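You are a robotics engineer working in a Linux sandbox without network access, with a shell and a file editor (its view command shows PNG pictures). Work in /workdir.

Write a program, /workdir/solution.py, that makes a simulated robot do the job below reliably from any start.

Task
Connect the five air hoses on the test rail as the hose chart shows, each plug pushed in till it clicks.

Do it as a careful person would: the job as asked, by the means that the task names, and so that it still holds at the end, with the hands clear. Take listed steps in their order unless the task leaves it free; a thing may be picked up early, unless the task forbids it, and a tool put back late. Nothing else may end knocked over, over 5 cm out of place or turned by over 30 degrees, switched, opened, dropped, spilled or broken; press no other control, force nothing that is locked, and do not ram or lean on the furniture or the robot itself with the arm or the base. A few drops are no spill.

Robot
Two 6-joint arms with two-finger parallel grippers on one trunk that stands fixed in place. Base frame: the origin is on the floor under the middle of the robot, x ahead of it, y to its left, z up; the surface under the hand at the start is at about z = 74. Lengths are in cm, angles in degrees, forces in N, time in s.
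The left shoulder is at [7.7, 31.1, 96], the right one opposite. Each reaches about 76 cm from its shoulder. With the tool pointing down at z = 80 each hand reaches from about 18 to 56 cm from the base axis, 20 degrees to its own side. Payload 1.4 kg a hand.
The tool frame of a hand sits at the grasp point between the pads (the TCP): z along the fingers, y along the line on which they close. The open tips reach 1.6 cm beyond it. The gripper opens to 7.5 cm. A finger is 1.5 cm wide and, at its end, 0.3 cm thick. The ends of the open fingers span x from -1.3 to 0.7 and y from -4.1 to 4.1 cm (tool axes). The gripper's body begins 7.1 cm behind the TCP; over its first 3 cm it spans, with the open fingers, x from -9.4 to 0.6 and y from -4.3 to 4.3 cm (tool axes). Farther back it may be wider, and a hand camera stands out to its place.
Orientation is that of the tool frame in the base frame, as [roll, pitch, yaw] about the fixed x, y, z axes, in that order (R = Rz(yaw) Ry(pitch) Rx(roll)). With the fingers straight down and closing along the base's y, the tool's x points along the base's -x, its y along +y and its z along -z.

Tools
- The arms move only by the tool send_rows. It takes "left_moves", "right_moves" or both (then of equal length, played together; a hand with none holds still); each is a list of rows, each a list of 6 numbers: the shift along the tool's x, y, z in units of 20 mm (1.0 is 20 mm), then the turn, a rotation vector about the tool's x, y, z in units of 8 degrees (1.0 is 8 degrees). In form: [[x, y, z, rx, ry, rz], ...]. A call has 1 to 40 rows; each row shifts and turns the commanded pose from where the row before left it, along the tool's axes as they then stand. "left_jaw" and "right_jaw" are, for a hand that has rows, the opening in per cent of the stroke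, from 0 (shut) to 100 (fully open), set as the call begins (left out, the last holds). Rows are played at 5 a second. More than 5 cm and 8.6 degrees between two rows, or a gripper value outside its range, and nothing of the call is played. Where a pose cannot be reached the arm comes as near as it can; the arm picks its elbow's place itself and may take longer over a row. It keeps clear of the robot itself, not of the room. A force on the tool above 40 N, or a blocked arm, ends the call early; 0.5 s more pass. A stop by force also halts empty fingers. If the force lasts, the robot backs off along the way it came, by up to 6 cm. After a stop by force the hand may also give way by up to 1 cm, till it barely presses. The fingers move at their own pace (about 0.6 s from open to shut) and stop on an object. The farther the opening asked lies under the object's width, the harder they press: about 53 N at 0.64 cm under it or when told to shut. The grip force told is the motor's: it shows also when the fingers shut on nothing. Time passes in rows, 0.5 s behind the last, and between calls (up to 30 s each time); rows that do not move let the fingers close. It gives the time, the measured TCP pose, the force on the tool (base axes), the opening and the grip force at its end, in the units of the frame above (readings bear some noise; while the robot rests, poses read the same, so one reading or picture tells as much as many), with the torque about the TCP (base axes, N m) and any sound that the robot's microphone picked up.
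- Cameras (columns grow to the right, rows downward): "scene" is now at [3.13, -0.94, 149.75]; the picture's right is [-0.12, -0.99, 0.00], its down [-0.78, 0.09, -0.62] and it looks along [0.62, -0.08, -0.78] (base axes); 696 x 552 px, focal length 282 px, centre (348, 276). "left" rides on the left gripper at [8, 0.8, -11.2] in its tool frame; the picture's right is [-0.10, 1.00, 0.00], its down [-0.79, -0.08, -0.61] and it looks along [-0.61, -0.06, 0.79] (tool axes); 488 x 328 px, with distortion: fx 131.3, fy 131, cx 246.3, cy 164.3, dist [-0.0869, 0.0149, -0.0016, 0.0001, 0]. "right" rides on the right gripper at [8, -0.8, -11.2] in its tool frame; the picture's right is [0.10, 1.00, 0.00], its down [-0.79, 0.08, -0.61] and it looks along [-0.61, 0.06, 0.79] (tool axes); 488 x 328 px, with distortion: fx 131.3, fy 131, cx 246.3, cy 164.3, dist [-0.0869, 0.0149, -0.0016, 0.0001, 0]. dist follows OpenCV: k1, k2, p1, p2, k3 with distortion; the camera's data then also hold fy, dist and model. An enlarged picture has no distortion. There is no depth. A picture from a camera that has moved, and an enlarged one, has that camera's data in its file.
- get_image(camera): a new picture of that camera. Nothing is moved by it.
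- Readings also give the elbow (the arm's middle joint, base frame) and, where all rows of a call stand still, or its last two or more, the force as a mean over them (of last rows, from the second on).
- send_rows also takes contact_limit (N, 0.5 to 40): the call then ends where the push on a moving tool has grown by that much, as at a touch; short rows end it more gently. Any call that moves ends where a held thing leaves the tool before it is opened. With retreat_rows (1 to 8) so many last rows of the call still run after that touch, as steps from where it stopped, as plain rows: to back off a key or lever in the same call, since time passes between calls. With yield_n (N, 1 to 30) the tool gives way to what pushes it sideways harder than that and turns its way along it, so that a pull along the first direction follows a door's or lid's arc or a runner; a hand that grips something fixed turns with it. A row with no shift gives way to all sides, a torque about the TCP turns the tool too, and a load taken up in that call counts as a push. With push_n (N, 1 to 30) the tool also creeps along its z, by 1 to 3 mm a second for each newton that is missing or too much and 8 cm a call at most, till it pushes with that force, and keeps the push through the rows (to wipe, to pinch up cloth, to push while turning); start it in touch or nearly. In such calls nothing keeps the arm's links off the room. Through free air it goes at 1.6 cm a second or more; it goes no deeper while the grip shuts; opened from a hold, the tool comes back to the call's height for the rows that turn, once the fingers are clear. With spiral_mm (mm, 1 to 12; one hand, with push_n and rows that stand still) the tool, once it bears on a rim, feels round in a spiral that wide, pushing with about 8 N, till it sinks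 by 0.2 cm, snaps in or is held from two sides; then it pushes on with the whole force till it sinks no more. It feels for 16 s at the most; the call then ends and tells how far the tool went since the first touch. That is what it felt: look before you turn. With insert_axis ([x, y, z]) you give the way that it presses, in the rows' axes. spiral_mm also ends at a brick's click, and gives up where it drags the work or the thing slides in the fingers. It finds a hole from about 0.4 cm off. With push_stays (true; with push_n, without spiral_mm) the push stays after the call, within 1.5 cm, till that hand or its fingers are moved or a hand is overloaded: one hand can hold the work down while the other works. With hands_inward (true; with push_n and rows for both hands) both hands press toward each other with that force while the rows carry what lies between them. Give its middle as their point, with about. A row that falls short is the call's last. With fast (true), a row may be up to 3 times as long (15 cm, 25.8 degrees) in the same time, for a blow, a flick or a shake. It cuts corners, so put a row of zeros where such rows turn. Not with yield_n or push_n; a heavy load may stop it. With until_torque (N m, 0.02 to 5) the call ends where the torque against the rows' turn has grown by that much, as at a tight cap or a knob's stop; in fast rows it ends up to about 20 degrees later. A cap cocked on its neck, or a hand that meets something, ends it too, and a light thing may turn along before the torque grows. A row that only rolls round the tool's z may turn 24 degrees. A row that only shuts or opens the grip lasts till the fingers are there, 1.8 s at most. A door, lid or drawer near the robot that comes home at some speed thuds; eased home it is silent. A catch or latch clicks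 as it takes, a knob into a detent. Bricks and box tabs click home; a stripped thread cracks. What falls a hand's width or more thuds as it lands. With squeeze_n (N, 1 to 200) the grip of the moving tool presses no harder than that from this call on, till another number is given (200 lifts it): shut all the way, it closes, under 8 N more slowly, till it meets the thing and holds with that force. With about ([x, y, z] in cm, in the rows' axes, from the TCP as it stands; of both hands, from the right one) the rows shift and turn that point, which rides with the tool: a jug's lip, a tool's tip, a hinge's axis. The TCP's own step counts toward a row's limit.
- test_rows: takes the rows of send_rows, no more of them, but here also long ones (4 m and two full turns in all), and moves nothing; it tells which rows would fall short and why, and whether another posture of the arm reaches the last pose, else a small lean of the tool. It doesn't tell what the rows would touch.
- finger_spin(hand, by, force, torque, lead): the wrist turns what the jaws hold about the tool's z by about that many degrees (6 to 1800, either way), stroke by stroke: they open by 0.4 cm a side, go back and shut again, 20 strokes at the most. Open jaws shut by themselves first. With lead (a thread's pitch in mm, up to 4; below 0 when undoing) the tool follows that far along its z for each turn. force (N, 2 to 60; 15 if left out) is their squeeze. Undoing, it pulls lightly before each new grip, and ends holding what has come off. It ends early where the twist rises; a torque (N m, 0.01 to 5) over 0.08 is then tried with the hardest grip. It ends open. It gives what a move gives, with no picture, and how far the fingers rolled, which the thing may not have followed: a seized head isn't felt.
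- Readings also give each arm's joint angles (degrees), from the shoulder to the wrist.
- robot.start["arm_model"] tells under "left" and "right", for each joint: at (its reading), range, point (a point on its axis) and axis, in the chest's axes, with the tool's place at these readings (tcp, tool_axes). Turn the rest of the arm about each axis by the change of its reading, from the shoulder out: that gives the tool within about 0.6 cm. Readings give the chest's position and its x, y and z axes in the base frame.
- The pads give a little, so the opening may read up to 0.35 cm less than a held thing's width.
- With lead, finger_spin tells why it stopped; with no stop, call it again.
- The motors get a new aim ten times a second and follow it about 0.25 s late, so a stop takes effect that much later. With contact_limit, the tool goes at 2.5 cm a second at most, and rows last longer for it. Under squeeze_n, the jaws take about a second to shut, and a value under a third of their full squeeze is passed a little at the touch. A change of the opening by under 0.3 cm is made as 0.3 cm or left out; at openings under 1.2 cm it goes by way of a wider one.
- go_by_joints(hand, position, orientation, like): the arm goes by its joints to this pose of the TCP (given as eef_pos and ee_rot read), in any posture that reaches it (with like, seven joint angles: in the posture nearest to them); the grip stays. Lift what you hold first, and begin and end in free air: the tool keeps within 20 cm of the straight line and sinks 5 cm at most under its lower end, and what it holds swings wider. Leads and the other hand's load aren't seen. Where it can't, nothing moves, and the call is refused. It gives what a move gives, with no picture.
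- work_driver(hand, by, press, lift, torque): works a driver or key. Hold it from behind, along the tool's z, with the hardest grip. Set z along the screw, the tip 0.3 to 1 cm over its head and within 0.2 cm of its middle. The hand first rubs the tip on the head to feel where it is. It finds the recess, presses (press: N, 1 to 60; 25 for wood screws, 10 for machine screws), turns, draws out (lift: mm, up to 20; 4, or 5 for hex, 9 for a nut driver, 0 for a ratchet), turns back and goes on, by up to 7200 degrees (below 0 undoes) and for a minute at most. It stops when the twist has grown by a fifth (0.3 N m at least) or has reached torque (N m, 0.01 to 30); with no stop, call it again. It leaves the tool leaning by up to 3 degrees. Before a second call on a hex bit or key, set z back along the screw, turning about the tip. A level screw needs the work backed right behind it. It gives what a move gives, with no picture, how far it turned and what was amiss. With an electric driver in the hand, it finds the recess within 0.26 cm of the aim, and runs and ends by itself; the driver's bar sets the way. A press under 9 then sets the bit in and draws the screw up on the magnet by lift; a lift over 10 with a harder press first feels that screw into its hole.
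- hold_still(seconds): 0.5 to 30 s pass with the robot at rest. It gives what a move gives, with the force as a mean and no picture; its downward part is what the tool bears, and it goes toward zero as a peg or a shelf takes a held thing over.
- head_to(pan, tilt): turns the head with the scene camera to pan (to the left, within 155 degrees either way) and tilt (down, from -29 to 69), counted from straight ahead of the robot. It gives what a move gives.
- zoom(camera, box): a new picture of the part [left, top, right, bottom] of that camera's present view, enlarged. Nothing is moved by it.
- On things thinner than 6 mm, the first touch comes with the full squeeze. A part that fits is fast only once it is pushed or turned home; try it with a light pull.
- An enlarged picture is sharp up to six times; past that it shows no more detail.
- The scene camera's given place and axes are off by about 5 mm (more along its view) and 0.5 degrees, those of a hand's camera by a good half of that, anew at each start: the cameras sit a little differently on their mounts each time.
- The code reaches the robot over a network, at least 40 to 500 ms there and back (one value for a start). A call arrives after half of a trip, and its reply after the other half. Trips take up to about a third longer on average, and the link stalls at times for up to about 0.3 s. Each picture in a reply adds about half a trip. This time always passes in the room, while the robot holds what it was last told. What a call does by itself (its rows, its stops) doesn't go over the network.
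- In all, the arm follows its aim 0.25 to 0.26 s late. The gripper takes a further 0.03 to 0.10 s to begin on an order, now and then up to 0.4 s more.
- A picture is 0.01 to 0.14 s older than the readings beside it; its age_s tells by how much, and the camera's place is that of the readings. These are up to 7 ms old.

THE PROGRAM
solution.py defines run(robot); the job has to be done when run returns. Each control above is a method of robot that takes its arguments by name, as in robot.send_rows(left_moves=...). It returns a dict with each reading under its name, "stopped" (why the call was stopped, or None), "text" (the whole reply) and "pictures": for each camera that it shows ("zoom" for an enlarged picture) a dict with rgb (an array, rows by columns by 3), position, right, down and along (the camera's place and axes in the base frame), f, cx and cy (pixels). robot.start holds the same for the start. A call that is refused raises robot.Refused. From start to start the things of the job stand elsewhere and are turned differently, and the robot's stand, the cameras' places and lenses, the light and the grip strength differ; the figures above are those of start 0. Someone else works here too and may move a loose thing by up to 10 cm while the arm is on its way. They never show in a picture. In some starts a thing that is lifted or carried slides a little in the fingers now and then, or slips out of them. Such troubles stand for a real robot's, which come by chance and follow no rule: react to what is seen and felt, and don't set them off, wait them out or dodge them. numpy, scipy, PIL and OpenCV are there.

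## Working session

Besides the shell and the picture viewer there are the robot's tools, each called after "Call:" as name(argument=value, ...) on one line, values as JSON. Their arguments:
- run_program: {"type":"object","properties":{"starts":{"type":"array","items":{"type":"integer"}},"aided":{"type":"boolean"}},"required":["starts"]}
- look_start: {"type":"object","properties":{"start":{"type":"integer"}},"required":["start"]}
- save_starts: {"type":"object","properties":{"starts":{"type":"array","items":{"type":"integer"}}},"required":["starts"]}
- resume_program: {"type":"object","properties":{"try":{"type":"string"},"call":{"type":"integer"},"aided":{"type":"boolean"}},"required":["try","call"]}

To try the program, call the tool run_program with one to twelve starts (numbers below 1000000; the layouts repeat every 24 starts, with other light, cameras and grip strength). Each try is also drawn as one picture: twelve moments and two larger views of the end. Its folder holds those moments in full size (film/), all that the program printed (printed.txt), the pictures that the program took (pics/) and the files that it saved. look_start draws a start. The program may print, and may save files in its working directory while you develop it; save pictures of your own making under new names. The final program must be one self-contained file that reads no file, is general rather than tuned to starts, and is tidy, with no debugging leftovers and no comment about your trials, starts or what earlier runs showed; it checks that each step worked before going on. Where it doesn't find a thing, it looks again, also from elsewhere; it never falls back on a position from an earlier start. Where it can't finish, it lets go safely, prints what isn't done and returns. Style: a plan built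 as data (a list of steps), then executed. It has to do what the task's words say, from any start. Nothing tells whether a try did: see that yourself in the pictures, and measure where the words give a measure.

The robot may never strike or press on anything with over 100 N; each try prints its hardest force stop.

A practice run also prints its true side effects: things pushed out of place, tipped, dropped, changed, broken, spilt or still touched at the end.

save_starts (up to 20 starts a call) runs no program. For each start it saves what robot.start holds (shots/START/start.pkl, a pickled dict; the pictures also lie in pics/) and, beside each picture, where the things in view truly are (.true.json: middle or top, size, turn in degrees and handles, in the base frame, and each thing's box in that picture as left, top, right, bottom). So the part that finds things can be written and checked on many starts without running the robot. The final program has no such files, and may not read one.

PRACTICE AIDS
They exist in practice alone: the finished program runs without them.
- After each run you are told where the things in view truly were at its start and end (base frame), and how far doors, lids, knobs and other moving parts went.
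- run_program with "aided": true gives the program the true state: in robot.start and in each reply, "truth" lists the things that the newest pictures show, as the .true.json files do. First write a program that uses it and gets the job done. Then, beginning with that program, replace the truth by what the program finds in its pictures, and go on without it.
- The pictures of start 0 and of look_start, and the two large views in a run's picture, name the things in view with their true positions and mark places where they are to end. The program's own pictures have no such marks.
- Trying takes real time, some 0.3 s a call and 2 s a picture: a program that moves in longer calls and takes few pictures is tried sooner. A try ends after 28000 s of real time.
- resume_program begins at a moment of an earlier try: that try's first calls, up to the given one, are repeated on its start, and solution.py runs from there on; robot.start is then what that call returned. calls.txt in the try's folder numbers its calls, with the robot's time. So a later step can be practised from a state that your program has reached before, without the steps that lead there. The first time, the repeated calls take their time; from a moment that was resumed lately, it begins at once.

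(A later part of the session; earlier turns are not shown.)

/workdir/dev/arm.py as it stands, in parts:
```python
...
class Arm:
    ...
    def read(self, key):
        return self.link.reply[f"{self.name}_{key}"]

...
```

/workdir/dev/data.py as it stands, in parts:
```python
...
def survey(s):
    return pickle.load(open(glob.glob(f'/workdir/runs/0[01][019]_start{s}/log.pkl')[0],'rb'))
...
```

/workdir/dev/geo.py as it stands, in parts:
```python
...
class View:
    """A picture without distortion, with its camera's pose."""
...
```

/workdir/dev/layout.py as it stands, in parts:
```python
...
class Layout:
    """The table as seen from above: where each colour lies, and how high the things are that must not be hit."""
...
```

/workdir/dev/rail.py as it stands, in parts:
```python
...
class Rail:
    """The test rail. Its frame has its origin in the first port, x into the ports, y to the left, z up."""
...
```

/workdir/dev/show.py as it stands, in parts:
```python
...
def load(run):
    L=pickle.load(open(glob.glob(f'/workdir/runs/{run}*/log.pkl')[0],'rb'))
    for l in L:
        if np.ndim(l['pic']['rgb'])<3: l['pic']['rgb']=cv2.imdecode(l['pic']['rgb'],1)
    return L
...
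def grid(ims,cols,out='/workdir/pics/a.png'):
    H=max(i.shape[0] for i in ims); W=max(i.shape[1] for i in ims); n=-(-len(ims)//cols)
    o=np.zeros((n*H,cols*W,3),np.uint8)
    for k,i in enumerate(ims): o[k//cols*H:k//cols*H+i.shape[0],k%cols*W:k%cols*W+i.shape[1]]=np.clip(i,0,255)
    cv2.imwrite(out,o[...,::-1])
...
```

```bash
cd /workdir/dev; cat rail.py dbg.py show.py t_v.py rd.sh b.sh mk.sh t_ins.py t_aim.py data.py
```

```text
PORTS = {"UP": 0.0, "DOWN": 4.2, "A": 10.0, "B": 14.2, "C": 18.4, "D": 22.6, "P": 26.8,
         "IN": 32.6, "OUT": 36.8, "AIR": 42.6}
PORT_U = np.array(list(PORTS.values()))
PORT_HEIGHT = 4.45
FACE_RES = 20
FACE_U = (-5.0, 47.6)
FACE_V = (-6.0, 6.0)


def blueness(rgb):
    return (rgb[..., 2] - 0.5 * (rgb[..., 0] + rgb[..., 1])) / (rgb.sum(-1) + 30.0)


def ring_pattern(radius):
    """Blueness of a port's rings at these distances from its middle."""
    return np.interp(radius, [0.38, 0.5, 0.73, 0.83, 1.0, 1.12], [0.0, 1.0, 1.0, -0.8, -0.8, 0.0]).astype(np.float32)


class Rail:
    """The test rail. Its frame has its origin in the first port, x into the ports, y to the left, z up."""

    def __init__(self, pose):
        self.pose = pose
        self.patches = []

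    @property
    def table_z(self):
        return self.pose[2, 3] - PORT_HEIGHT

    @property
    def heading(self):
        return heading_of(self.pose[:3, 0])

    def point(self, u, out=0.0, v=0.0):
        """The place u along the row of ports, out in front of the face and v above the ports."""
        u, out, v = np.broadcast_arrays(u, out, v)
        return apply(self.pose, np.stack([-out, -u, v], -1))

    def coordinates(self, points):
        """u, out and v of places."""
        local = apply(inverse(self.pose), points)
        return np.stack([-local[..., 1], -local[..., 0], local[..., 2]], -1)

    @staticmethod
    def posed(x):
        return Rail(frame(turn([0, 0, x[3]]), x[:3]))

    @classmethod
    def find(cls, view, table_z):
        """Looks for the row of ten rings in a wide view."""
        middle = view.at_height(view.size / 2.0, table_z + PORT_HEIGHT)
        scale = view.scale_at(middle)
        squash = abs(unit(middle - view.pose[:3, 3])[0])
        half = np.ceil(1.5 * scale * np.array([1, squash])).astype(int)
        cols, rows = np.meshgrid(np.arange(-half[0], half[0] + 1), np.arange(-half[1], half[1] + 1))
        pattern = ring_pattern(np.hypot(cols, rows / squash) / scale)
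        image = cv2.GaussianBlur(blueness(view.rgb), (0, 0), 0.7)
        match = cv2.matchTemplate(image, pattern, cv2.TM_CCOEFF_NORMED)
        rows, cols = np.nonzero((match == cv2.dilate(match, np.ones((9, 9)))) & (match > 0.5))
        best = np.argsort(-match[rows, cols])[:30]
        pixels = np.column_stack([cols[best], rows[best]]) + half
        places = view.at_height(pixels, table_z + PORT_HEIGHT)[:, :2]
        top = (0.0, None)
        for first in places:
            for second in places:
                span = np.linalg.norm(second - first)
                if span < 12 or (second - first)[1] > -0.7 * span:
                    continue
                for i, j in zip(*np.nonzero(np.abs(PORT_U[None] - PORT_U[:, None] - span) < 0.04 * span)):
                    row = first + np.outer((PORT_U - PORT_U[i]) / (PORT_U[j] - PORT_U[i]), second - first)
                    gaps = np.linalg.norm(row[:, None] - places, axis=2)
                    score = np.clip(1.5 - gaps.min(1) / 0.5, 0, 1).sum()
                    if score > top[0]:
                        top = (score, row, gaps)
        if top[0] < 7.0:
            return None
        _, row, gaps = top
        seen = gaps.min(1) < 0.7
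        guess = np.r_[row[0], table_z + PORT_HEIGHT, np.radians(heading_of(row[-1] - row[0]) + 90)]
        return cls.fitted(guess, [(view, u, pixels[k]) for u, k in zip(PORT_U[seen], gaps.argmin(1)[seen])])

    @classmethod
    def fitted(cls, guess, sightings):
        def misses(x):
            rail = cls.posed(x)
            return np.concatenate([view.project(rail.point(u)) - pixel for view, u, pixel in sightings])
        return cls.posed(least_squares(misses, guess, loss="soft_l1").x)

    def flatten(self, view, pose=None):
        """The face as the view shows it, seen square on, and where the view covers it."""
        u = np.arange(FACE_U[0] * FACE_RES, FACE_U[1] * FACE_RES) / FACE_RES
        v = -np.arange(FACE_V[0] * FACE_RES, FACE_V[1] * FACE_RES) / FACE_RES
        pixels = view.project(self.point(u[None], 0.0, v[:, None]), pose)
        return sample(view.rgb, pixels), view.inside(pixels)

    @staticmethod
    def cell(u, v):
        return np.round([(u - FACE_U[0]) * FACE_RES, (FACE_V[1] - v) * FACE_RES]).astype(int)

    def refined(self, views):
        """A closer fit to enlarged views, with the face's print kept as patches to steer by."""
        half, reach = int(1.3 * FACE_RES), int(0.8 * FACE_RES)
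        steps = np.arange(-half, half + 1) / FACE_RES
        pattern = ring_pattern(np.hypot(*np.meshgrid(steps, steps)))
        sightings = []
        for view in views:
            face, covered = self.flatten(view)
            for u in PORT_U:
                col, row = self.cell(u, 0.0)
                window = np.s_[row - half - reach:row + half + reach + 1, col - half - reach:col + half + reach + 1]
                if covered[window].all():
                    score, place = peak_of(cv2.matchTemplate(blueness(face[window]), pattern, cv2.TM_CCOEFF_NORMED))
                    du, dv = (place - reach) / FACE_RES
                    if score > 0.7:
                        sightings.append((view, u, view.project(self.point(u + du, 0.0, -dv))))
        if len({u for _, u, _ in sightings}) < 8:
            return None
        rail = self.fitted(np.r_[self.pose[:3, 3], np.radians(self.heading)], sightings)
        faces, covers = zip(*(rail.flatten(view) for view in views))
        covers = np.array(covers, np.float32)[..., None]
        rail.cut_patches((np.array(faces) * covers).sum(0) / np.maximum(covers.sum(0), 1.0))
        return rail

    @staticmethod
    def print_of(face):
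        """Shading-free picture of what is printed on the face."""
        return cv2.GaussianBlur(np.log(face[..., 0] + face[..., 1] + 25.0), (0, 0), 1.0)

    def cut_patches(self, face):
        image = self.print_of(face)
        spots = [(u + du, dv, 0.6, 0.6) for u in PORT_U for du in (-0.65, 0.65) for dv in (-0.65, 0.65)]
        spots += [(u + du, 2.7, 0.85, 0.95) for u in PORT_U for du in (-1.1, 0.0, 1.1)]
        for first, last in ((-1.2, 5.4), (13.0, 23.8), (31.4, 38.0), (41.3, 43.9)):
            spots += [(u, -2.7, 0.8, 0.62) for u in np.linspace(first, last, int((last - first) / 1.0) + 1)]
        for u, v, half_u, half_v in spots:
            (col, row), half = self.cell(u, v), (np.array([half_u, half_v]) * FACE_RES).astype(int)
            patch = image[row - half[1]:row + half[1] + 1, col - half[0]:col + half[0] + 1].copy()
            if patch.std() > 0.12:
                self.patches.append((np.array([col, row]), half, patch))

    def match_maps(self, view, pose, reach):
        face, covered = self.flatten(view, pose)
        pad = int(reach * FACE_RES)
        image = np.pad(self.print_of(face), pad, mode="edge")
        maps = []
        for cell, half, patch in self.patches:
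            (left, top), (right, bottom) = cell - half, cell + half + 1
            if covered[top:bottom, left:right].all():
                window = image[top:bottom + 2 * pad, left:right + 2 * pad]
                maps.append((cell, cv2.matchTemplate(window, patch, cv2.TM_CCOEFF_NORMED)))
        return maps, pad

    def locate_camera(self, view, guess, reach):
        """The true pose of a camera that sees the face, from a guess that is off by up to reach (cm) there.

        Returns the pose and the number of patches that agree with it, or None.
        """
        pose = guess
        maps, pad = self.match_maps(view, pose, reach)
        if len(maps) < 6:
            return None
        votes = sum(cv2.dilate(np.clip(scores - 0.55, 0, None) ** 2, np.ones((5, 5))) for _, scores in maps)
        du, dv = (peak_of(cv2.GaussianBlur(votes, (0, 0), 2.0))[1] - pad) / FACE_RES
        pose = shifted(pose, self.point(0.0) - self.point(du, 0.0, -dv))
        for window, least in ((0.5, 0.78), (0.3, 0.82), (0.15, 0.85)):
            maps, pad = self.match_maps(view, pose, window)
            places, pixels = [], []
            for cell, scores in maps:
                score, place = peak_of(scores)
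                if score > least and np.abs(place - pad).max() < pad:
                    u, v = np.array([cell, cell + place - pad]).T / FACE_RES
                    both = self.point(FACE_U[0] + u, 0.0, FACE_V[1] - v)
                    places.append(both[0])
                    pixels.append(view.project(both[1], pose))
            if len(places) < 6:
                return None
            places, pixels = np.array(places), np.array(pixels)
            pivot, start = places.mean(0), pose
            scale = view.scale_at(pivot)

            def moved(x):
                rotation = turn(x[3:])
                return frame(rotation, pivot - rotation @ pivot + x[:3]) @ start

            def misses(x):
                trial = moved(x)
                seen = (view.project(places, trial) - pixels) / (0.025 * scale)
                return np.r_[seen.ravel(), turn_of(trial[:3, :3] @ guess[:3, :3].T) / np.radians(3.0)]

            fit = least_squares(misses, np.zeros(6), loss="cauchy", f_scale=1.5)
            pose = moved(fit.x)
        agreeing = int((np.linalg.norm(fit.fun[:-3].reshape(-1, 2), axis=1) < 3.0).sum())
        return (pose, agreeing) if agreeing >= 6 else None



import pickle, time
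np.set_printoptions(precision=2, suppress=True, linewidth=170)
LOG = []
TRUTH = [None]
TAG = ['']
_call = Link.call
NCALL = [0]
def extra(r):
    return [l[:200] for l in r['text'].split('\n') if l.strip() and not l.startswith(('time_s','left_','right_','chest','head','stops so far','left joints','right joints'))]
def call(self, name, **a):
    r = _call(self, name, **a); NCALL[0] += 1
    if name == 'send_rows' and extra(r): print('   !', extra(r))
    return r
Link.call = call
_pic = Link.picture
def pic(self, camera):
    NCALL[0] += 1
    return _pic(self, camera)
Link.picture = pic
def _zoom(self, camera, box):
    z = self.robot.zoom(camera=camera, box=[int(round(edge)) for edge in box]); NCALL[0] += 1
    TRUTH[0] = z.get('truth')
    p = dict(z['pictures']['zoom']); ok, jpg = cv2.imencode('.png', p['rgb']); p['rgb'] = jpg
    LOG.append(dict(tag=TAG[0], call=NCALL[0], cam=camera, pic=p, truth=z.get('truth'), r={k: v for k, v in self.reply.items() if k not in ('pictures', 'truth')}))
    return View(z['pictures']['zoom'])
Link.zoom = _zoom
def tplugs(col):
    return [t for t in TRUTH[0] or [] if t['name'] == col + ' plug']
def tshow(t): return f"{t['centre']} {wrap(t['yaw']+90):.0f} {t['tilt']}"
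def tnear(col, p):
    T = tplugs(col)
    return tshow(min(T, key=lambda t: np.linalg.norm(t['centre'] - p.at(2.15)))) if T else ''
def pshow(p): return f"{p.at(2.15)} {p.heading:.0f} {90 + np.degrees(np.arcsin(p.axis[2])):.0f}"
def savelog(): pickle.dump(LOG, open('log.pkl', 'wb'))
_see = Hand.see_plug
def see(self, colour, guess, reach, doubts):
    TAG[0] = f"lying {colour}"
    tool = self.true_pose()
    p, q = _see(self, colour, guess, reach, doubts)
    LOG[-1].update(tool=tool, reading=self.reading, guess=(guess.rear, guess.axis), fit=(p.rear, p.axis), reach=reach, doubts=doubts, seen=q)
    d = apply(inverse(guess.pose), p.middle)
    print(f" [{len(LOG)-1}] {TAG[0]} q{q:.2f} d{d} {pshow(p)} | {tnear(colour, p)}")
    TAG[0] = ''
    return p, q
Hand.see_plug = see
_fit = fit_plug
def fit_plug(*a, **k):
    r = _fit(*a, **k); DEBUG['seen'] = r[1]; return r
_held = Hand.see_held
def seeh(self, colour, reach, swing):
    TAG[0] = f"held {colour}"; tool = self.true_pose(); g = self.held.carried(tool)
    try: _held(self, colour, reach, swing)
    finally:
        TAG[0] = ''; p = self.held.carried(tool)
        LOG[-1].update(tool=tool, reading=self.reading, guess=(g.rear, g.axis), fit=(p.rear, p.axis), reach=reach, seen=DEBUG['seen'])
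        d = apply(inverse(g.pose), p.tip) - apply(inverse(g.pose), g.tip)
        T = self.pose_with_tip(frame(np.eye(3), [PLUG_LENGTH, 0, 0]))
        if reach > 0.7 or np.abs(d).max() > 0.15 or DEBUG['seen'] < 0.6 or DEBUG['score'] < 0.4:
            print(f" [{len(LOG)-1}] held q{DEBUG['seen']:.2f} sc{DEBUG['score']:.2f} r{DEBUG['roll']:.0f}/{DEBUG['own']:.0f} d{d} s{T[0,3]:.2f} a{T[2,3]:.2f} t{np.degrees(np.arccos(-T[2,2])):.0f} {pshow(p)} | {tnear(colour, p)}")
Hand.see_held = seeh
_rail = Hand.see_rail
def seer(self, rail, point, m):
    TAG[0] = 'rail'; before = self.true_pose(); ok = _rail(self, rail, point, m); TAG[0] = ''
    e = difference(self.true_pose(), before)
    LOG[-1].update(tool=before, reading=self.reading, after=self.true_pose())
    if not ok or np.abs(e[:3]).max() > 0.3 or np.abs(e[3:]).max() > 0.03: print(f" [{len(LOG)-1}] rail", ok, e[:3], np.degrees(e[3:]))
    return ok
Hand.see_rail = seer
_tip = Job.tip_place
def tip(self, hand, colour, u, *a):
    p = _tip(self, hand, colour, u, *a); w = hand.held.carried(hand.true_pose())
    print(f" c{NCALL[0]} tip {p} hd {w.heading - self.rail.heading:.1f} p {np.degrees(np.arcsin(w.axis[2])):.1f} | {tnear(colour, w)}")
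    return p
Job.tip_place = tip
_take = Job.take
def take(self, g, colour):
    print(f"c{NCALL[0]} TAKE {colour} {g.hand.name} {'plug' if g.plug else 'hose'} at {g.pose[:3,3]} hd {wrap(heading_of(g.pose[:3,1])-90):.0f} tilt {np.degrees(np.arccos(-g.pose[2,2])):.0f} open {g.opening:.1f} |", [tshow(t) for t in tplugs(colour)])
    _take(self, g, colour)
    if not g.plug: print('   opening', g.hand.read('opening'), f'z {g.hand.true_pose()[2,3] - g.pose[2,3]:.1f}', g.hand.read('contact_force'))
Job.take = take
_tr = Job.transfer
def tr(self, g0, g, colour):
    print(f"c{NCALL[0]} TRANSFER to {g.pose[:3,3]} hd {wrap(heading_of(g.pose[:3,1])-90):.0f} cost {g0.cost:.1f}+{g.cost:.1f}")
    _tr(self, g0, g, colour)
Job.transfer = tr
_fh = Job.find_hose
def fh(self, colour):
    TAG[0] = 'table'; r = _fh(self, colour); TAG[0] = ''; LOG[-1].update(filled=dict(self.filled), rail=self.rail.pose, colour=colour)
    print(f"c{NCALL[0]} [{len(LOG)-1}] FOUND {colour}", [pshow(p) for p in r.plugs], len(r.spots), 'spots')
    return r
Job.find_hose = fh
_fr = Job.find_rail
def fr(self):
    TAG[0] = 'survey'; _fr(self); TAG[0] = ''; LOG[-1].update(rail=self.rail.pose); print('RAIL', self.rail.pose[:3,3], f'{self.rail.heading:.1f}')
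Job.find_rail = fr
exec(open('/workdir/dev/geo.py').read()+open('/workdir/dev/rail.py').read()+open('/workdir/dev/plug.py').read()+open('/workdir/dev/layout.py').read()+open('/workdir/dev/arm.py').read()+open('/workdir/dev/hand.py').read()+open('/workdir/dev/plan.py').read()+open('/workdir/dev/data.py').read())
import time,sys
np.set_printoptions(precision=2,suppress=True,linewidth=160)
def load(run):
    L=pickle.load(open(glob.glob(f'/workdir/runs/{run}*/log.pkl')[0],'rb'))
    for l in L:
        if np.ndim(l['pic']['rgb'])<3: l['pic']['rgb']=cv2.imdecode(l['pic']['rgb'],1)
    return L
def tool_of(l):
    r,h=l['r'],l['cam']; return frame(Rotation.from_euler('xyz',r[h+'_ee_rot'],degrees=True).as_matrix(),r[h+'_eef_pos'])
def draw(view,plug,k=2,half=60,dots=True):
    c=view.project(plug.at(1.35)); x0,y0=(c-half).astype(int)
    M=np.array([[k,0,-k*x0+(k-1)/2],[0,k,-k*y0+(k-1)/2]],float)
    im=cv2.warpAffine(np.clip(255*(view.rgb/255)**0.7,0,255).astype(np.uint8),M,(int(2*half*k),int(2*half*k)),flags=cv2.INTER_CUBIC)
    if dots:
        for p in plug.outline(view,False)[1]: cv2.circle(im,tuple(np.round(M@[*p,1]).astype(int)),1,(255,0,255),-1)
        cv2.circle(im,tuple(np.round(M@[*view.project(plug.tip),1]).astype(int)),3,(0,255,0),1)
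    return im
def grid(ims,cols,out='/workdir/pics/a.png'):
    H=max(i.shape[0] for i in ims); W=max(i.shape[1] for i in ims); n=-(-len(ims)//cols)
    o=np.zeros((n*H,cols*W,3),np.uint8)
    for k,i in enumerate(ims): o[k//cols*H:k//cols*H+i.shape[0],k%cols*W:k%cols*W+i.shape[1]]=np.clip(i,0,255)
    cv2.imwrite(out,o[...,::-1])
COLS=['red','yellow','green','blue','white']
def drawmap(lay,k=0.5):
    im=np.clip(lay.rgb*110,0,255).astype(np.uint8).copy()
    im[(lay.gaps[-1]==0)|(lay.to_edge==0)]//=2
    for c in COLS:
        for p in lay.plugs(c): cv2.arrowedLine(im,*[tuple(np.round(lay.cell(q)).astype(int)) for q in (p.rear,p.at(7))],(255,0,255),2)
        for q,h in lay.hose(c): cv2.line(im,*[tuple(np.round(lay.cell(q+s*level(h+90))).astype(int)) for s in (-1,1)],(0,0,0),1)
    im=im.transpose(1,0,2)[::-1,::-1]
    return cv2.resize(im,None,fx=k,fy=k,interpolation=cv2.INTER_AREA)

def fake_hands(s):
    st=pickle.load(open(f'/workdir/shots/{s}/start.pkl','rb'))
    class R:
        start=st
        def get_image(camera): return st
    link=Link(R); return [Hand(link,n) for n in ('left','right')]
exec(open('/workdir/dev/show.py').read())
ims=[]
for arg in sys.argv[2:]:
    run,idx=arg.split(':'); L=load(run)
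    for i in map(int,idx.split(',')):
        l=L[i]; v=View(l['pic'])
        if 'fit' in l and l['cam']!='scene':
            v.pose=l['tool']@inverse(l['reading'])@v.pose
            im=draw(v,Plug(*l['fit']),1.35,120,dots=sys.argv[1]=='d')
        else:
            k=324/v.rgb.shape[0]; im=cv2.resize(np.clip(255*(v.rgb/255)**0.7,0,255).astype(np.uint8),None,fx=k,fy=k,interpolation=cv2.INTER_AREA)
        im=np.ascontiguousarray(im); cv2.putText(im,f"{run[-2:]}:{i} {l['tag']}",(4,14),0,0.5,(255,255,0),1); ims.append(im)
grid(ims,4 if max(i.shape[1] for i in ims)<330 else 3)
# rd.sh RUN_START [pattern]  : brief log
grep -v "^   ! \['stops so far[^']*'\]$" /workdir/runs/$1/printed.txt | sed "s/, 'stops so far[^']*'//; s/'stops so far[^']*', //; s/  */ /g" | cut -c1-${W:-175}
cd /workdir/dev; ./mk.sh geo.py rail.py plug.py layout.py arm.py hand.py plan.py job.py main.py dbg.py ${1:-exp20.py}; cd ..; python -c "import solution"; date
#!/bin/bash
cd /workdir/dev; cat "$@" > /workdir/solution.py
import re,sys,glob
for f in sorted(sum([glob.glob(f'/workdir/runs/{a}*/printed.txt') for a in sys.argv[1:]],[])):
    cur=None; print(f.split('/')[-2])
    def flush():
        if cur and cur['tips']: print('  ',cur['what'],cur['s'][:2],'y',cur['y'],' '.join(cur['tips'][:14]))
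    for l in open(f):
        if 'TAKE' in l: flush(); cur=dict(what=' '.join(l.split()[2:4]),s=[],tips=[],y='')
        m=re.search(r' s(-?[\d.]+) a(-?[\d.]+) t(\d+)',l)
        if m and cur: cur['s'].append('/'.join(m.groups()))
        m=re.search(r' tip \[(.*?)\]',l)
        if m and cur:
            cur['tips'].append(m.group(1).split()[1]); k=re.search(r'\| \[[\d.]+, (-?[\d.]+)',l); cur['y']=k.group(1) if k else ''
        if 'snap' in l and cur: cur['tips'].append('SNAP')
    flush()
exec(open('/workdir/dev/show.py').read())
def pitch(p): return np.degrees(np.arcsin(p.axis[2]))
for run in sys.argv[1:]:
  L=load(run); rolls=np.zeros(20); E=[]; p=None
  for i,l in enumerate(L):
    if l['tag'].startswith('lying'): rolls=np.zeros(20); p=None
    if not l['tag'].startswith('held'): continue
    col=l['tag'].split()[1]
    v=View(l['pic']); T=frame(tool_axes(0,GRIP_TILT),[0,0,0]); v.pose=T@inverse(l['reading'])@v.pose
    g=p or Plug(*l['guess']).carried(T@inverse(l['tool']))
    p0,q=fit_plug(v,col,g,0.6,[0.4,0.2,0.4,.1,.1],True); p=aim_plug(v,p0,5,rolls)
    tool=L[i+1]['after'] if i+1<len(L) and 'after' in L[i+1] else None
    if tool is None: continue
    w=p.carried(tool@inverse(T)); ts=[t for t in l['truth'] or [] if t['name']==col+' plug']
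    if not ts: continue
    t=min(ts,key=lambda t:np.linalg.norm(t['centre']-w.at(2.15)))
    print(run,i,col,f"q{q:.2f} sc{DEBUG['score']:.2f} r{DEBUG['roll']:.0f}/{DEBUG['own']:.0f}",p.tip,f"dp {pitch(w)-(t['tilt']-90):.1f} dh {wrap(w.heading-t['yaw']-90):.1f}",w.at(2.15)-t['centre'])
import pickle,glob
def survey(s):
    return pickle.load(open(glob.glob(f'/workdir/runs/0[01][019]_start{s}/log.pkl')[0],'rb'))
def load_rail(L):
    rail=Rail.find(View([l for l in L if l['tag']=='wide'][0]['pic']),74.0)
    return rail.refined([View(l['pic']) for l in L if l['tag']=='face'])
```

```bash
cd /workdir; ls runs | tail -8; for s in 3 24; do echo == $s; bash dev/rd.sh 030_start$s | grep -E "TAKE|TRANSFER|FOUND|plug_|RESULT|opening" | cut -c1-200; done
```

```text
026_start3
027_start3
028_start3
029_start3
030_start24
030_start25
030_start29
030_start3
== 3
c20 [7] FOUND blue ['[40.79 -6.7 74.61] -22 90', '[43.91 0.17 74.61] -22 90'] 21 spots
c20 TAKE blue right plug at [39.45 -6.15 75.36] hd -22 tilt 40 open 3.6 | ['[43.4, 1.2, 74.8] -22 90', '[40.6, -5.8, 74.8] -22 90']
c50 [18] FOUND blue ['[41.73 -9.27 74.61] 45 90'] 20 spots
c50 TAKE blue right plug at [ 40.7 -10.3 75.36] hd 45 tilt 40 open 3.6 | ['[41.3, -8.5, 74.8] 45 90', '[48.1, -21.3, 78.5] 0 89']
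c81 [31] FOUND red ['[ 38.28 -23.93 74.61] 105 90', '[ 45.66 -21.18 74.61] 105 90'] 24 spots
c81 TRANSFER to [39. 9. 75.4] hd 110 cost 2.2+1.4
c81 TAKE red right hose at [ 40.78 -32.52 75.4 ] hd -70 tilt 30 open 3.6 | ['[37.7, -22.7, 74.8] 107 90', '[45.0, -20.4, 74.8] 107 90']
plug_first ['red', 'UP', 11.0]: the right arm stopped: stopped in row 5 (right hand): the force on the tool passed its limit at 40 N (the readings are from after the stop); th
c91 [33] FOUND red ['[ 38.28 -24.18 74.61] 105 90', '[ 45.53 -21.18 74.61] 105 90'] 24 spots
c91 TRANSFER to [37.5 6. 75.44] hd 102 cost 2.0+2.1
c91 TAKE red right hose at [ 40.81 -33.31 75.44] hd -66 tilt 15 open 3.6 | ['[37.7, -22.7, 74.8] 107 90', '[45.0, -20.4, 74.8] 107 90']
 opening 0.48 z -0.5 [-0.4, 0.0, 6.0]
c104 [35] FOUND red ['[32.97 -3.7 74.61] -75 90', '[38.24 -3.47 74.61] -83 90'] 22 spots
c104 TAKE red left plug at [38.05 -2.03 75.36] hd -83 tilt 40 open 3.6 | ['[37.8, -2.9, 74.8] -88 90', '[32.7, -2.8, 74.8] -74 90']
c134 [46] FOUND red ['[40.02 7.08 74.61] -53 90'] 22 spots
c134 TAKE red left plug at [39.13 8.23 75.36] hd -52 tilt 40 open 3.6 | ['[48.0, 21.3, 78.5] 0 91', '[39.8, 7.9, 74.8] -50 90']
plug_second ['red', 'A']: the left arm stopped: stopped in row 1 (left hand): the force on the tool passed its limit at 40 N (the readings are from after the stop); the comman
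c147 [50] FOUND red ['[39.89 6.7 74.61] -53 90'] 21 spots
c147 TAKE red left plug at [39.01 7.85 75.36] hd -52 tilt 40 open 3.6 | ['[48.0, 21.3, 78.5] 0 91', '[39.7, 7.7, 74.8] -51 90']
c181 [65] FOUND white ['[ 57.42 -29.96 74.61] 112 90', '[ 50.17 -32.21 74.61] 112 90'] 19 spots
c181 TRANSFER to [ 39. -36. 75.31] hd -81 cost 1.8+0.8
c181 TAKE white right hose at [ 57.07 -44.36 75.31] hd 27 tilt 40 open 3.6 | ['[49.6, -30.6, 74.8] 107 90', '[56.8, -28.4, 74.8] 107 90']
 opening 0.39 z -0.3 [-1.2, -0.1, 3.2]
c194 [67] FOUND white ['[ 35.99 -47.09 74.61] -83 90', '[ 33.16 -45.61 74.61] -173 90'] 21 spots
c194 TAKE white right plug at [ 35.8 -45.66 75.36] hd -83 tilt 40 open 3.6 | ['[35.3, -45.5, 75.0] 102 97', '[32.1, -44.6, 75.0] 16 73']
c251 [95] FOUND white ['[ 47.51 -19.72 74.61] -98 90'] 20 spots
plug_second ['white', 'D']: there is no way to take the free plug
c255 [97] FOUND white ['[ 47.26 -19.59 74.61] -98 90'] 18 spots
plug_second ['white', 'D']: there is no way to take the free plug
c259 [99] FOUND green ['[45.67 32.09 74.61] -112 90', '[52.67 28.96 74.61] -112 90'] 19 spots
c259 TRANSFER to [37.5 -6. 75.4] hd -124 cost 1.7+1.8
c259 TAKE green left hose at [49.46 40.42 75.4 ] hd 44 tilt 30 open 3.6 | ['[52.3, 29.5, 74.8] -115 90', '[45.3, 32.7, 74.8] -114 90']
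 opening 0.46 z 0.1 [-3.2, -0.3, 7.5]
c272 [101] FOUND green ['[37.64 3.8 74.61] 53 90', '[41.83 2.04 74.61] 68 90'] 23 spots
c272 TAKE green right plug at [41.27 0.7 75.36] hd 68 tilt 40 open 3.6 | ['[37.6, 5.0, 74.8] 53 90', '[41.5, 3.1, 74.8] 70 90']
c302 [112] FOUND green ['[41.73 1.35 74.61] 45 90'] 23 spots
c302 TAKE green right plug at [40.7 0.33 75.36] hd 45 tilt 40 open 3.6 | ['[41.4, 2.1, 74.8] 46 90', '[48.1, -11.3, 78.5] 0 89']
c330 [123] FOUND yellow ['[77.16 27.8 74.61] -105 90', '[70.01 29.78 74.61] -98 90'] 19 spots
plug_first ['yellow', 'DOWN', 15.0]: there is no way to take the hose
c334 [125] FOUND yellow ['[77.16 27.93 74.61] -105 90', '[69.78 29.8 74.61] -105 90'] 19 spots
plug_first ['yellow', 'DOWN', 15.0]: there is no way to take the hose
plug_second ['yellow', 'B']: its other end is not plugged in
plug_second ['yellow', 'B']: its other end is not plugged in
RESULT ++++++++-++-- 837.9
== 24
c20 [7] FOUND blue ['[45.85 14.5 74.48] 0 90', '[45.85 6.88 74.48] 0 90'] 21 spots
c20 TAKE blue right plug at [44.4 6.88 75.23] hd 0 tilt 40 open 3.6 | ['[46.8, 14.7, 74.8] -1 90', '[46.7, 7.1, 74.8] -1 90']
c89 [40] FOUND blue ['[41.92 -8.73 74.48] 38 90'] 24 spots
c89 TAKE blue right plug at [40.77 -9.62 75.23] hd 38 tilt 40 open 3.6 | ['[42.8, -8.4, 74.8] 40 90', '[48.1, -21.3, 78.5] 0 90']
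c117 [51] FOUND red ['[ 40.49 -34.41 74.48] 82 90', '[ 48.11 -35.28 74.48] 82 90'] 23 spots
c117 TRANSFER to [37.5 9. 75.31] hd 122 cost 1.6+1.8
c117 TAKE red right hose at [ 39.54 -45.27 75.31] hd -70 tilt 15 open 3.6 | ['[41.1, -33.5, 74.8] 82 90', '[48.7, -34.5, 74.8] 82 90']
 opening 0.5 z 0.1 [-2.3, 1.1, 10.1]
c130 [53] FOUND red ['[27.17 -1.16 74.48] -112 90', '[35.53 -4.82 74.48] -105 90'] 22 spots
c130 TAKE red left plug at [35.91 -3.42 75.23] hd -105 tilt 40 open 3.6 | ['[36.5, -4.5, 74.8] -103 90', '[28.0, -1.1, 74.8] -110 90']
c186 [80] FOUND red ['[39.35 7.77 74.48] -45 90'] 23 spots
c186 TAKE red left plug at [38.33 8.8 75.23] hd -45 tilt 40 open 3.6 | ['[48.1, 21.3, 78.5] 0 91', '[40.3, 7.9, 74.8] -48 90']
plug_second ['red', 'A']: the left arm stopped: stopped in row 4 (left hand): the force on the tool passed its limit at 40 N (the readings are from after the stop); the comman
c196 [83] FOUND red ['[39.35 7.65 74.48] -45 90'] 22 spots
c196 TAKE red left plug at [38.33 8.67 75.23] hd -45 tilt 40 open 3.6 | ['[48.1, 21.3, 78.5] 0 91', '[40.3, 7.9, 74.8] -48 90']
plug_second ['red', 'A']: the pin does not find the port
c320 [150] FOUND white ['[ 58.09 -32.68 74.48] 75 90', '[ 65.22 -35.18 74.48] 75 90'] 19 spots
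c320 TRANSFER to [ 36. -46.5 75.18] hd -89 cost 1.6+0.6
c320 TAKE white right hose at [ 57.76 -47.42 75.18] hd 7 tilt 40 open 3.6 | ['[58.7, -32.7, 74.8] 73 90', '[65.9, -35.0, 74.8] 73 90']
 opening 0.42 z 0.5 [-5.3, 1.9, 5.8]
c333 [152] FOUND white [] 19 spots
c333 TRANSFER to [ 48. -39. 75.31] hd -13 cost 1.3+0.2
c333 TAKE white right hose at [ 37.06 -45.61 75.31] hd -25 tilt 15 open 3.6 | ['[30.2, -56.6, 74.9] 72 91', '[32.9, -59.0, 75.0] 52 95']
 opening 0.45 z 0.4 [-6.2, 1.4, 12.7]
c346 [154] FOUND white ['[ 55.39 -28.7 74.48] 53 90', '[ 50.95 -32.61 74.48] 142 90'] 17 spots
c346 TRANSFER to [ 48. -45. 75.23] hd -80 cost 0.5+0.8
c346 TAKE white right plug at [ 54.51 -29.85 75.23] hd 52 tilt 40 open 3.6 | ['[55.9, -28.5, 75.0] 39 79', '[51.1, -32.3, 74.8] 148 90']
c363 [159] FOUND white ['[ 50.12 -46.48 74.48] -90 90', '[ 47.84 -42.74 74.48] -8 90'] 21 spots
c363 TAKE white right plug at [ 46.41 -42.55 75.23] hd -8 tilt 40 open 3.6 | ['[50.3, -46.0, 74.9] -87 82', '[48.5, -42.1, 74.8] -5 90']
plug_first ['white', 'OUT', 23.5]: the right arm stopped: stopped in row 4 (right hand): the force on the tool passed its limit at 40 N (the readings are from after the stop);
c375 [163] FOUND white ['[ 50. -46.73 74.48] -90 90', '[ 47.84 -42.61 74.48] -8 90'] 20 spots
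c375 TAKE white right plug at [ 46.41 -42.42 75.23] hd -8 tilt 40 open 3.6 | ['[50.3, -46.0, 74.9] -87 82', '[48.5, -42.1, 74.8] -5 90']
plug_first ['white', 'OUT', 23.5]: the plug has slid in the fingers
plug_second ['white', 'D']: its other end is not plugged in
plug_second ['white', 'D']: its other end is not plugged in
c402 [170] FOUND green ['[39.53 32.93 74.48] -105 90', '[46.42 30.46 74.48] -112 90'] 20 spots
c402 TRANSFER to [40.5 43.5 75.18] hd 71 cost 1.6+0.5
c402 TAKE green left hose at [47.62 43.97 75.18] hd -25 tilt 40 open 3.6 | ['[47.7, 30.2, 74.8] -109 90', '[40.5, 32.7, 74.8] -109 90']
 opening 0.42 z 0.4 [-1.9, -1.5, 6.5]
c415 [172] FOUND green ['[45.23 53.98 74.48] 45 90', '[42.03 55.57 74.48] 105 90'] 18 spots
c415 TAKE green left plug at [42.41 54.17 75.23] hd 105 tilt 40 open 3.6 | ['[43.5, 56.0, 74.9] -84 86', '[46.3, 54.0, 75.0] -141 97']
plug_first ['green', 'IN', 19.0]: the fingers did not close on it
c428 [176] FOUND green ['[42.92 54.89 74.48] 38 90', '[39.12 56.6 74.48] 90 90'] 19 spots
c428 TRANSFER to [42. 43.5 75.31] hd -17 cost 1.3+0.2
c428 TAKE green left hose at [35.16 49.66 75.31] hd 43 tilt 15 open 3.6 | ['[40.5, 56.9, 74.9] -88 86', '[44.0, 55.0, 75.1] -149 97']
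plug_first ['green', 'IN', 19.0]: the fingers did not close on it
plug_second ['green', 'C']: its other end is not plugged in
plug_second ['green', 'C']: its other end is not plugged in
c443 [178] FOUND yellow ['[67. 26.53 74.48] -90 90', '[60. 26.9 74.48] -90 90'] 20 spots
c443 TRANSFER to [37.5 37.5 75.18] hd 83 cost 1.8+1.0
c443 TAKE yellow left hose at [62.18 39.92 75.18] hd 11 tilt 40 open 3.6 | ['[68.6, 26.6, 74.8] -92 90', '[61.1, 27.0, 74.8] -93 90']
plug_first ['yellow', 'DOWN', 15.0]: the fingers did not close on it
c454 [180] FOUND yellow ['[67. 26.4 74.48] -90 90', '[59.86 26.91 74.48] -83 90'] 19 spots
c454 TRANSFER to [37.5 37.5 75.18] hd 83 cost 1.8+1.0
c454 TAKE yellow left hose at [62.18 39.92 75.18] hd 11 tilt 40 open 3.6 | ['[68.6, 26.6, 74.8] -92 90', '[61.1, 27.0, 74.8] -93 90']
plug_first ['yellow', 'DOWN', 15.0]: the fingers did not close on it
plug_second ['yellow', 'B']: its other end is not plugged in
plug_second ['yellow', 'B']: its other end is not plugged in
RESULT ++++++------- 1125.2
```

```bash
cd /workdir; python dev/t_v.py d 030_start24:160,161,164 030_start25:63,64,65,66,70,71 030_start29:85,86 030_start3:68
```

```text
(no output)
```

View /workdir/pics/a.png

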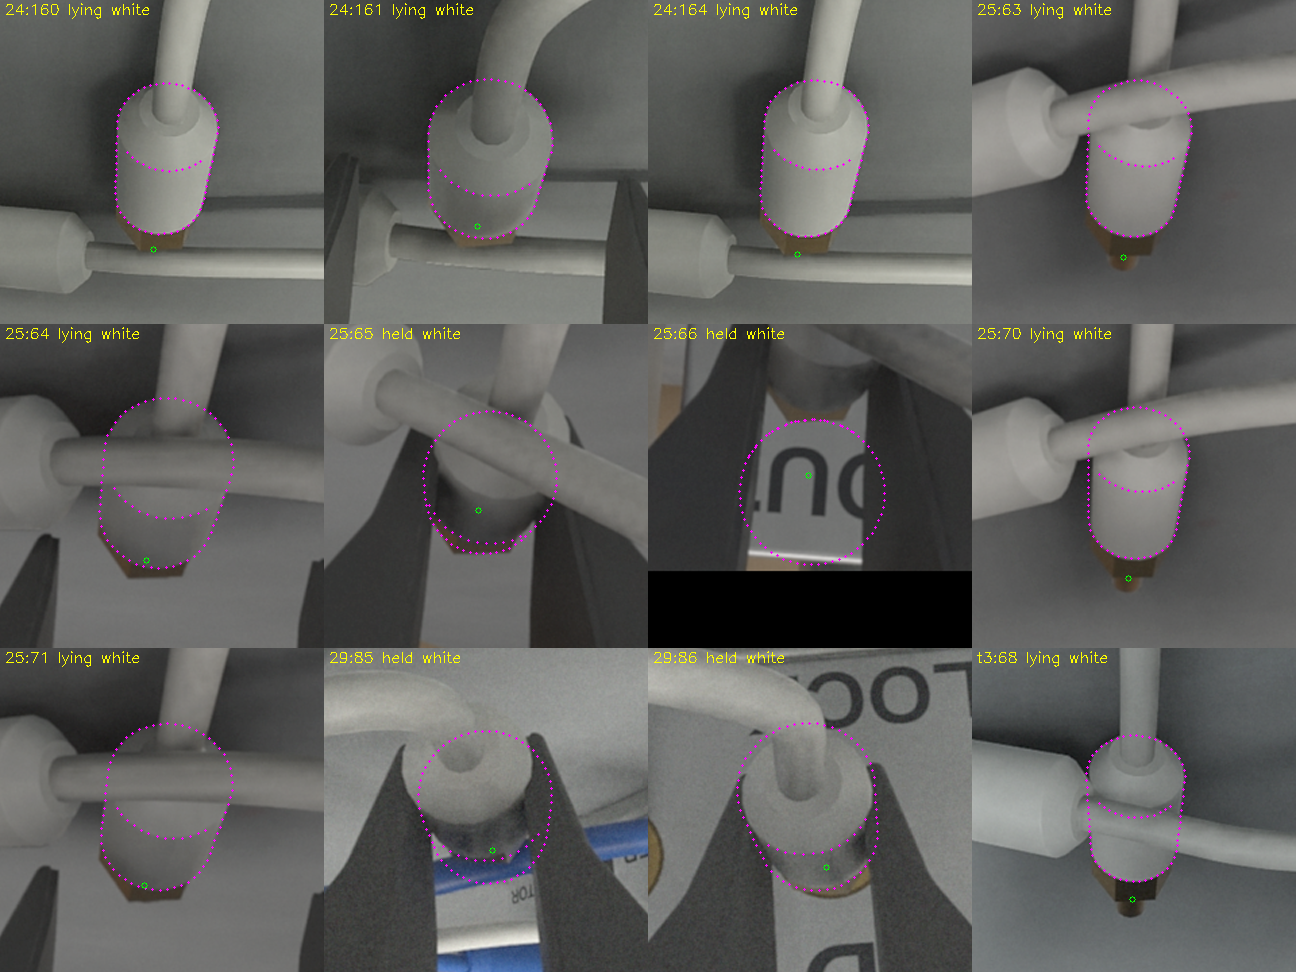

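```bash
cd /workdir; for s in 3 24 25 29; do grep -n -B4 "passed its limit" runs/030_start$s/printed.txt | grep -v "^.*plug_" | cut -c1-330 | tail -12; echo; done | head -50; sed -n 130,150p runs/030_start3/calls.txt | cut -c1-200
```

```text
25-   ! ['heard: snap']
26-c81 [31] FOUND red ['[ 38.28 -23.93  74.61] 105 90', '[ 45.66 -21.18  74.61] 105 90'] 24 spots
27-c81 TRANSFER to [39.   9.  75.4] hd 110 cost 2.2+1.4
28-c81 TAKE red right hose at [ 40.78 -32.52  75.4 ] hd -70 tilt 30 open 3.6 | ['[37.7, -22.7, 74.8] 107 90', '[45.0, -20.4, 74.8] 107 90']
29:   ! ['stops so far: 1, the hardest at 40 N', 'stopped in row 5 (right hand): the force on the tool passed its limit at 40 N (the readings are from after the stop); the commanded pose is now the measured one']
--
82- [47] lying red q0.92 d[ 0.26 -0.17 -0.43] [40.07  6.79 74.21] -50 92 | [39.8, 7.9, 74.8] -50 90
83-   ! ['stops so far: 1, the hardest at 40 N']
84- [48] lying red q0.79 d[-0.24  0.09  0.26] [39.98  7.04 74.44] -50 90 | [39.8, 7.9, 74.8] -50 90
85-   ! ['stops so far: 1, the hardest at 40 N']
86:   ! ['stops so far: 2, the hardest at 40 N', 'stopped in row 1 (left hand): the force on the tool passed its limit at 40 N (the readings are from after the stop); the commanded pose is now the measured one']

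66-   ! ['left hand out of reach, approached as far as the arm can: row 10 (row 10: joint 4 at its end (1 is at the shoulder); short by 0.7 cm and 1.0 degrees)']
67-c186 [80] FOUND red ['[39.35  7.77 74.48] -45 90'] 23 spots
68-c186 TAKE red left plug at [38.33  8.8  75.23] hd -45 tilt 40 open 3.6 | ['[48.1, 21.3, 78.5] 0 91', '[40.3, 7.9, 74.8] -48 90']
69- [81] lying red q0.94 d[ 0.36 -0.33 -0.2 ] [39.35  7.26 74.3 ] -47 91 | [40.3, 7.9, 74.8] -48 90
70:   ! ['stops so far: 1, the hardest at 40 N', 'stopped in row 4 (left hand): the force on the tool passed its limit at 40 N (the readings are from after the stop); the commanded pose is now the measured one']
--
226-   ! ['stops so far: 1, the hardest at 40 N']
227- [160] lying white q0.83 d[-1.88  0.28 -0.  ] [ 46.02 -42.17  74.5 ] -5 91 | [48.5, -42.1, 74.8] -5 90
228-   ! ['stops so far: 1, the hardest at 40 N']
229- [161] lying white q0.86 d[ 0.11 -0.03  0.03] [ 46.12 -42.21  74.54] -5 91 | [48.5, -42.1, 74.8] -5 90
230:   ! ['stops so far: 2, the hardest at 40 N', 'stopped in row 4 (right hand): the force on the tool passed its limit at 40 N (the readings are from after the stop); the commanded pose is now the measured one']

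68-c205 [69] FOUND white ['[ 46.74 -46.43  74.31] -30 90', '[ 44.   -48.73  74.31] -90 90'] 18 spots
69-c205 TAKE white right plug at [ 45.48 -45.7   75.06] hd -30 tilt 40 open 3.6 | ['[44.9, -46.4, 75.0] 150 96', '[42.5, -48.7, 74.9] 93 86']
70- [70] lying white q0.74 d[-1.05 -0.54  0.36] [ 45.55 -46.37  74.76] -30 96 | [44.9, -46.4, 75.0] 150 96
71- [71] lying white q0.69 d[ 0.6   0.13 -0.49] [ 46.17 -46.59  74.37] -31 99 | [44.9, -46.4, 75.0] 150 96
72:   ! ['stops so far: 1, the hardest at 40 N', 'stopped in row 4 (right hand): the force on the tool passed its limit at 40 N (the readings are from after the stop); the commanded pose is now the measured one']


130 326.1 s send_rows
131 327.4 s send_rows
132 330.2 s send_rows
133 330.5 s zoom
134 330.9 s zoom
135 335.3 s send_rows
136 338.1 s send_rows
137 338.3 s zoom
138 344.5 s send_rows
139 344.7 s zoom
140 346.4 s send_rows
141 347.4 s send_rows
142 349.2 s send_rows
143 350.9 s send_rows
144 354.4 s send_rows
145 356.0 s send_rows
146 356.2 s zoom
147 356.6 s zoom
148 361.0 s send_rows
149 363.7 s send_rows
150 364.0 s zoom
```

```bash
cd /workdir; cat dev/t_lay.py dev/t_plan.py
```

```text
exec(open('show.py').read())
import os
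if not os.path.exists('/workdir/pics/rails.pkl'):
    pickle.dump([load_rail(survey(s)).pose for s in range(24)],open('/workdir/pics/rails.pkl','wb'))
RP=pickle.load(open('/workdir/pics/rails.pkl','rb'))
ims=[]
show=[int(a) for a in sys.argv[1:]]
for s in show or range(24):
    L=survey(s); rail=Rail(RP[s]); t0=time.time()
    lay=Layout([View(l['pic']) for l in L if l['tag']=='table'],rail)
    tr={(t['name'],tuple(t['centre'])):t for l in L if l['tag']=='table' for t in l['truth']}.values()
    found={c:lay.plugs(c) for c in COLS}; hs={c:lay.hose(c) for c in COLS}
    E=[];txt=''
    for c in COLS:
        T=[t for t in tr if t['name']==c+' plug']; txt+=f' {c[0]}{len(found[c])}/{len(T)} h{len(hs[c])}'
        for p in found[c]:
            t=min(T,key=lambda t:np.linalg.norm(p.at(2.15)-t['centre'])); E.append([*(p.at(2.15)-t['centre'])[:2],wrap(heading_of(p.axis)-t['yaw']-90),p.score])
    E=np.array(E); m=np.median(E,0); m[3]=0
    print(s,txt,'off',m[:2],'max',np.abs(E-m).max(0)[:3],'min score %.2f'%E[:,3].min(),'%.1fs'%(time.time()-t0))
    if show: ims.append(drawmap(lay,0.68))
if show: grid(ims,2)
exec(open('show.py').read())
import os
if not os.path.exists('/workdir/pics/rails.pkl'):
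    pickle.dump([load_rail(survey(s)).pose for s in range(24)],open('/workdir/pics/rails.pkl','wb'))
RP=pickle.load(open('/workdir/pics/rails.pkl','rb'))
FIRST={'blue':('AIR',-1),'red':('UP',1),'white':('OUT',-1),'green':('IN',-1),'yellow':('DOWN',1)}
for s in [int(a) for a in sys.argv[1:]] or range(24):
    L=survey(s); rail=Rail(RP[s]); t0=time.time(); H=fake_hands(s)
    lay=Layout([View(l['pic']) for l in L if l['tag']=='table'],rail,[]); txt=''
    for c,(port,side) in FIRST.items():
        P=Planner(lay,H,c)
        able=[h for h in H if h.reaches(grip_pose(Plug(rail.point(PORTS[port],1.5),rail.pose[:3,0]))) is not None]
        want=[p for p in P.plugs if P.side_of(p)==side]
        g=P.plug_grasps(want,able)
        txt+=f" | {c[0]}{len(able)}{len(want)} "
        if g: txt+='D'+g[0].hand.name[0]
        else:
            r=P.transfer(want,able)
            if r is None: txt+='NONE'
            else:
                g,pl=r; txt+=('p' if g.plug else 'h')+g.hand.name[0]
                if not g.plug: txt+=f" t{np.degrees(np.arccos(-g.pose[2,2])):.0f} k{(g.opening-3.6)*28:.0f} c{min(lay.clearance(*g.hand.balls(q)) for q in g.ascent):.0f}"
                p=(want or P.plugs)[0]; m=p.carried(pl.pose@inverse(g.pose)); txt+=f" ({m.middle[0]:.0f},{m.middle[1]:.0f},{m.heading:.0f}){'' if P.plug_grasps([m],able) else '?'}"
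        lay.shares[c]*=0
    print(s,txt,'%.1fs'%(time.time()-t0))
```

```bash
cd /workdir/dev; cat > t_maps.py <<'E'
exec(open('show.py').read())
RP=pickle.load(open('/workdir/pics/rails.pkl','rb'))
ims=[]
for s in range(24):
    L=survey(s); lay=Layout([View(l['pic']) for l in L if l['tag']=='table'],Rail(RP[s]),[])
    im=np.clip(lay.rgb*120,0,255).astype(np.uint8).transpose(1,0,2)[::-1,::-1]
    im=np.ascontiguousarray(cv2.resize(im[40:],None,fx=0.39,fy=0.39,interpolation=cv2.INTER_AREA)); cv2.putText(im,str(s),(4,16),0,0.6,(255,255,0),2); ims.append(im)
grid(ims,4)
E
python t_maps.py; sed -i "s/P=Planner(lay,H,c)/P=Planner(lay,H,c)/" t_plan.py; time python t_plan.py
```

```text
0  | b11 Dr | r11 hr t15 k22 c10 (41,-5,-74) | w11 pr (50,-44,-17) | g21 hl t40 k0 c17 (34,-8,-69) | y11 hl t40 k0 c13 (52,39,-6) 12.8s
1  | b11 Dr | r10 hr t45 k22 c6 (41,21,72)? | w11 hr t40 k0 c10 (48,-49,-2) | g21 Dl | y11 hl t40 k0 c11 (48,52,18) 3.3s
2  | b21 Dr | r11 hr t15 k0 c7 (40,-6,-82) | w21 hr t40 k0 c11 (49,-51,-14) | g21 Dl | y11 hl t45 k0 c14 (42,0,-76) 5.7s
3  | b11 Dr | r11 hr t15 k0 c8 (41,-5,-75) | w11 hr t40 k0 c15 (51,-41,16) | g21 hl t40 k0 c16 (51,41,-4) | y11 hl t45 k45 c4 (48,32,-57) 9.5s
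4  | b11 Dr | r11 pr (41,-2,-38) | w11 hr t40 k0 c16 (39,5,86) | g21 Dl | y11 hl t45 k0 c18 (50,44,-9) 6.6s
5  | b11 pl (41,-5,6) | r11 hr t15 k0 c4 (41,-6,-72) | w11 hr t40 k0 c17 (52,-43,-2) | g21 hl t40 k0 c19 (33,-7,-80) | y11 pl (49,47,19) 10.6s
6  | b11 Dr | r11 pr (42,-5,-40) | w11 hr t40 k0 c16 (51,-43,1) | g21 Dl | y11 hl t40 k0 c15 (51,47,9) 7.6s
7  | b11 Dr | r11 hr t15 k0 c13 (39,-6,-82) | w11 hr t45 k0 c12 (41,-0,76) | g21 hl t15 k0 c18 (51,36,-6) | y11 hl t40 k0 c9 (50,51,17) 8.7s
8  | b11 Dr | r11 hr t15 k0 c15 (39,-6,-90) | w11 hr t40 k0 c5 (50,-49,-16) | g21 hl t40 k0 c12 (32,-6,-84) | y11 pl (49,46,17) 10.4s
9  | b11 Dr | r11 hr t30 k0 c5 (41,-3,-74) | w11 hr t40 k0 c10 (51,-45,-4) | g11 hl t40 k0 c7 (41,2,76) | y21 hl t40 k0 c15 (39,-2,-81) 8.4s
10  | b11 Dr | r11 hr t15 k0 c9 (40,-6,-75) | w11 hr t40 k0 c14 (38,5,86) | g21 Dl | y11 hl t40 k0 c20 (50,48,6) 4.5s
11  | b11 Dr | r11 pr (42,-2,-36) | w11 hr t40 k0 c17 (51,-42,1) | g21 hl t40 k0 c9 (51,36,-20) | y11 hl t40 k0 c11 (52,41,-1) 10.8s
12  | b11 Dr | r11 hr t15 k0 c7 (41,-5,-66) | w11 hr t40 k0 c11 (50,-48,-9) | g11 pl (42,-3,13) | y21 hl t40 k0 c18 (53,35,-11) 8.8s
13  | b11 Dr | r11 pr (42,-8,-45) | w11 hr t40 k0 c17 (48,-50,-6) | g11 pl (43,0,18) | y21 hl t40 k0 c13 (52,42,-1) 11.5s
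14  | b11 Dr | r11 hr t30 k0 c11 (40,-4,-84) | w11 hr t40 k0 c10 (50,-44,9) | g11 hl t15 k0 c10 (41,5,75) | y21 hl t40 k0 c18 (52,38,-9) 8.7s
15  | b11 Dr | r11 hr t15 k0 c7 (41,-5,-70) | w11 hr t40 k0 c19 (50,-48,-9) | g11 hl t15 k0 c9 (41,5,70) | y21 hl t45 k22 c4 (51,38,-16) 10.4s
16  | b21 Dl | r11 hr t15 k0 c12 (40,-5,-68) | w21 hr t40 k0 c17 (42,2,63) | g21 hl t30 k0 c16 (33,-7,-71) | y11 hl t45 k0 c12 (45,41,-48) 9.0s
17  | b11 Dr | r11 hr t15 k0 c10 (38,-7,-93) | w11 hr t40 k0 c11 (52,-41,3) | g21 hl t15 k0 c12 (51,34,-6) | y11 hl t40 k0 c19 (49,47,-1) 11.1s
18  | b11 Dr | r11 hr t15 k0 c8 (39,-6,-80) | w11 hr t40 k0 c18 (49,-49,-6) | g21 hl t30 k0 c16 (52,38,-3) | y11 hl t40 k0 c13 (51,47,12) 10.2s
19  | b11 Dr | r11 hr t15 k0 c11 (41,-5,-72) | w11 hr t45 k0 c11 (46,-41,36) | g11 hl t15 k22 c10 (41,7,81) | y21 pl (52,38,7) 9.5s
20  | b11 Dr | r11 hr t15 k0 c13 (41,-5,-78) | w11 hr t40 k0 c15 (51,-42,13) | g21 hl t40 k45 c4 (46,32,-56) | y11 hl t40 k0 c12 (52,43,5) 9.9s
21  | b11 Dr | r11 pr (42,6,-2) | w11 hr t40 k0 c16 (50,-44,1) | g21 Dl | y11 hl t40 k0 c11 (48,51,8) 8.5s
22  | b11 Dr | r11 pr (42,-5,-38) | w20 hr t40 k0 c12 (52,-35,12) | g20 hl t40 k0 c3 (49,44,3) | y11 hl t40 k0 c15 (49,46,-13) 9.0s
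23  | b11 Dr | r11 hr t15 k0 c11 (41,-5,-63) | w11 hr t40 k0 c19 (49,-47,-6) | g21 Dl | y11 hl t40 k0 c9 (51,43,-6) 7.3s
real	3m33.457s
user	3m33.491s
sys	0m0.296s
```

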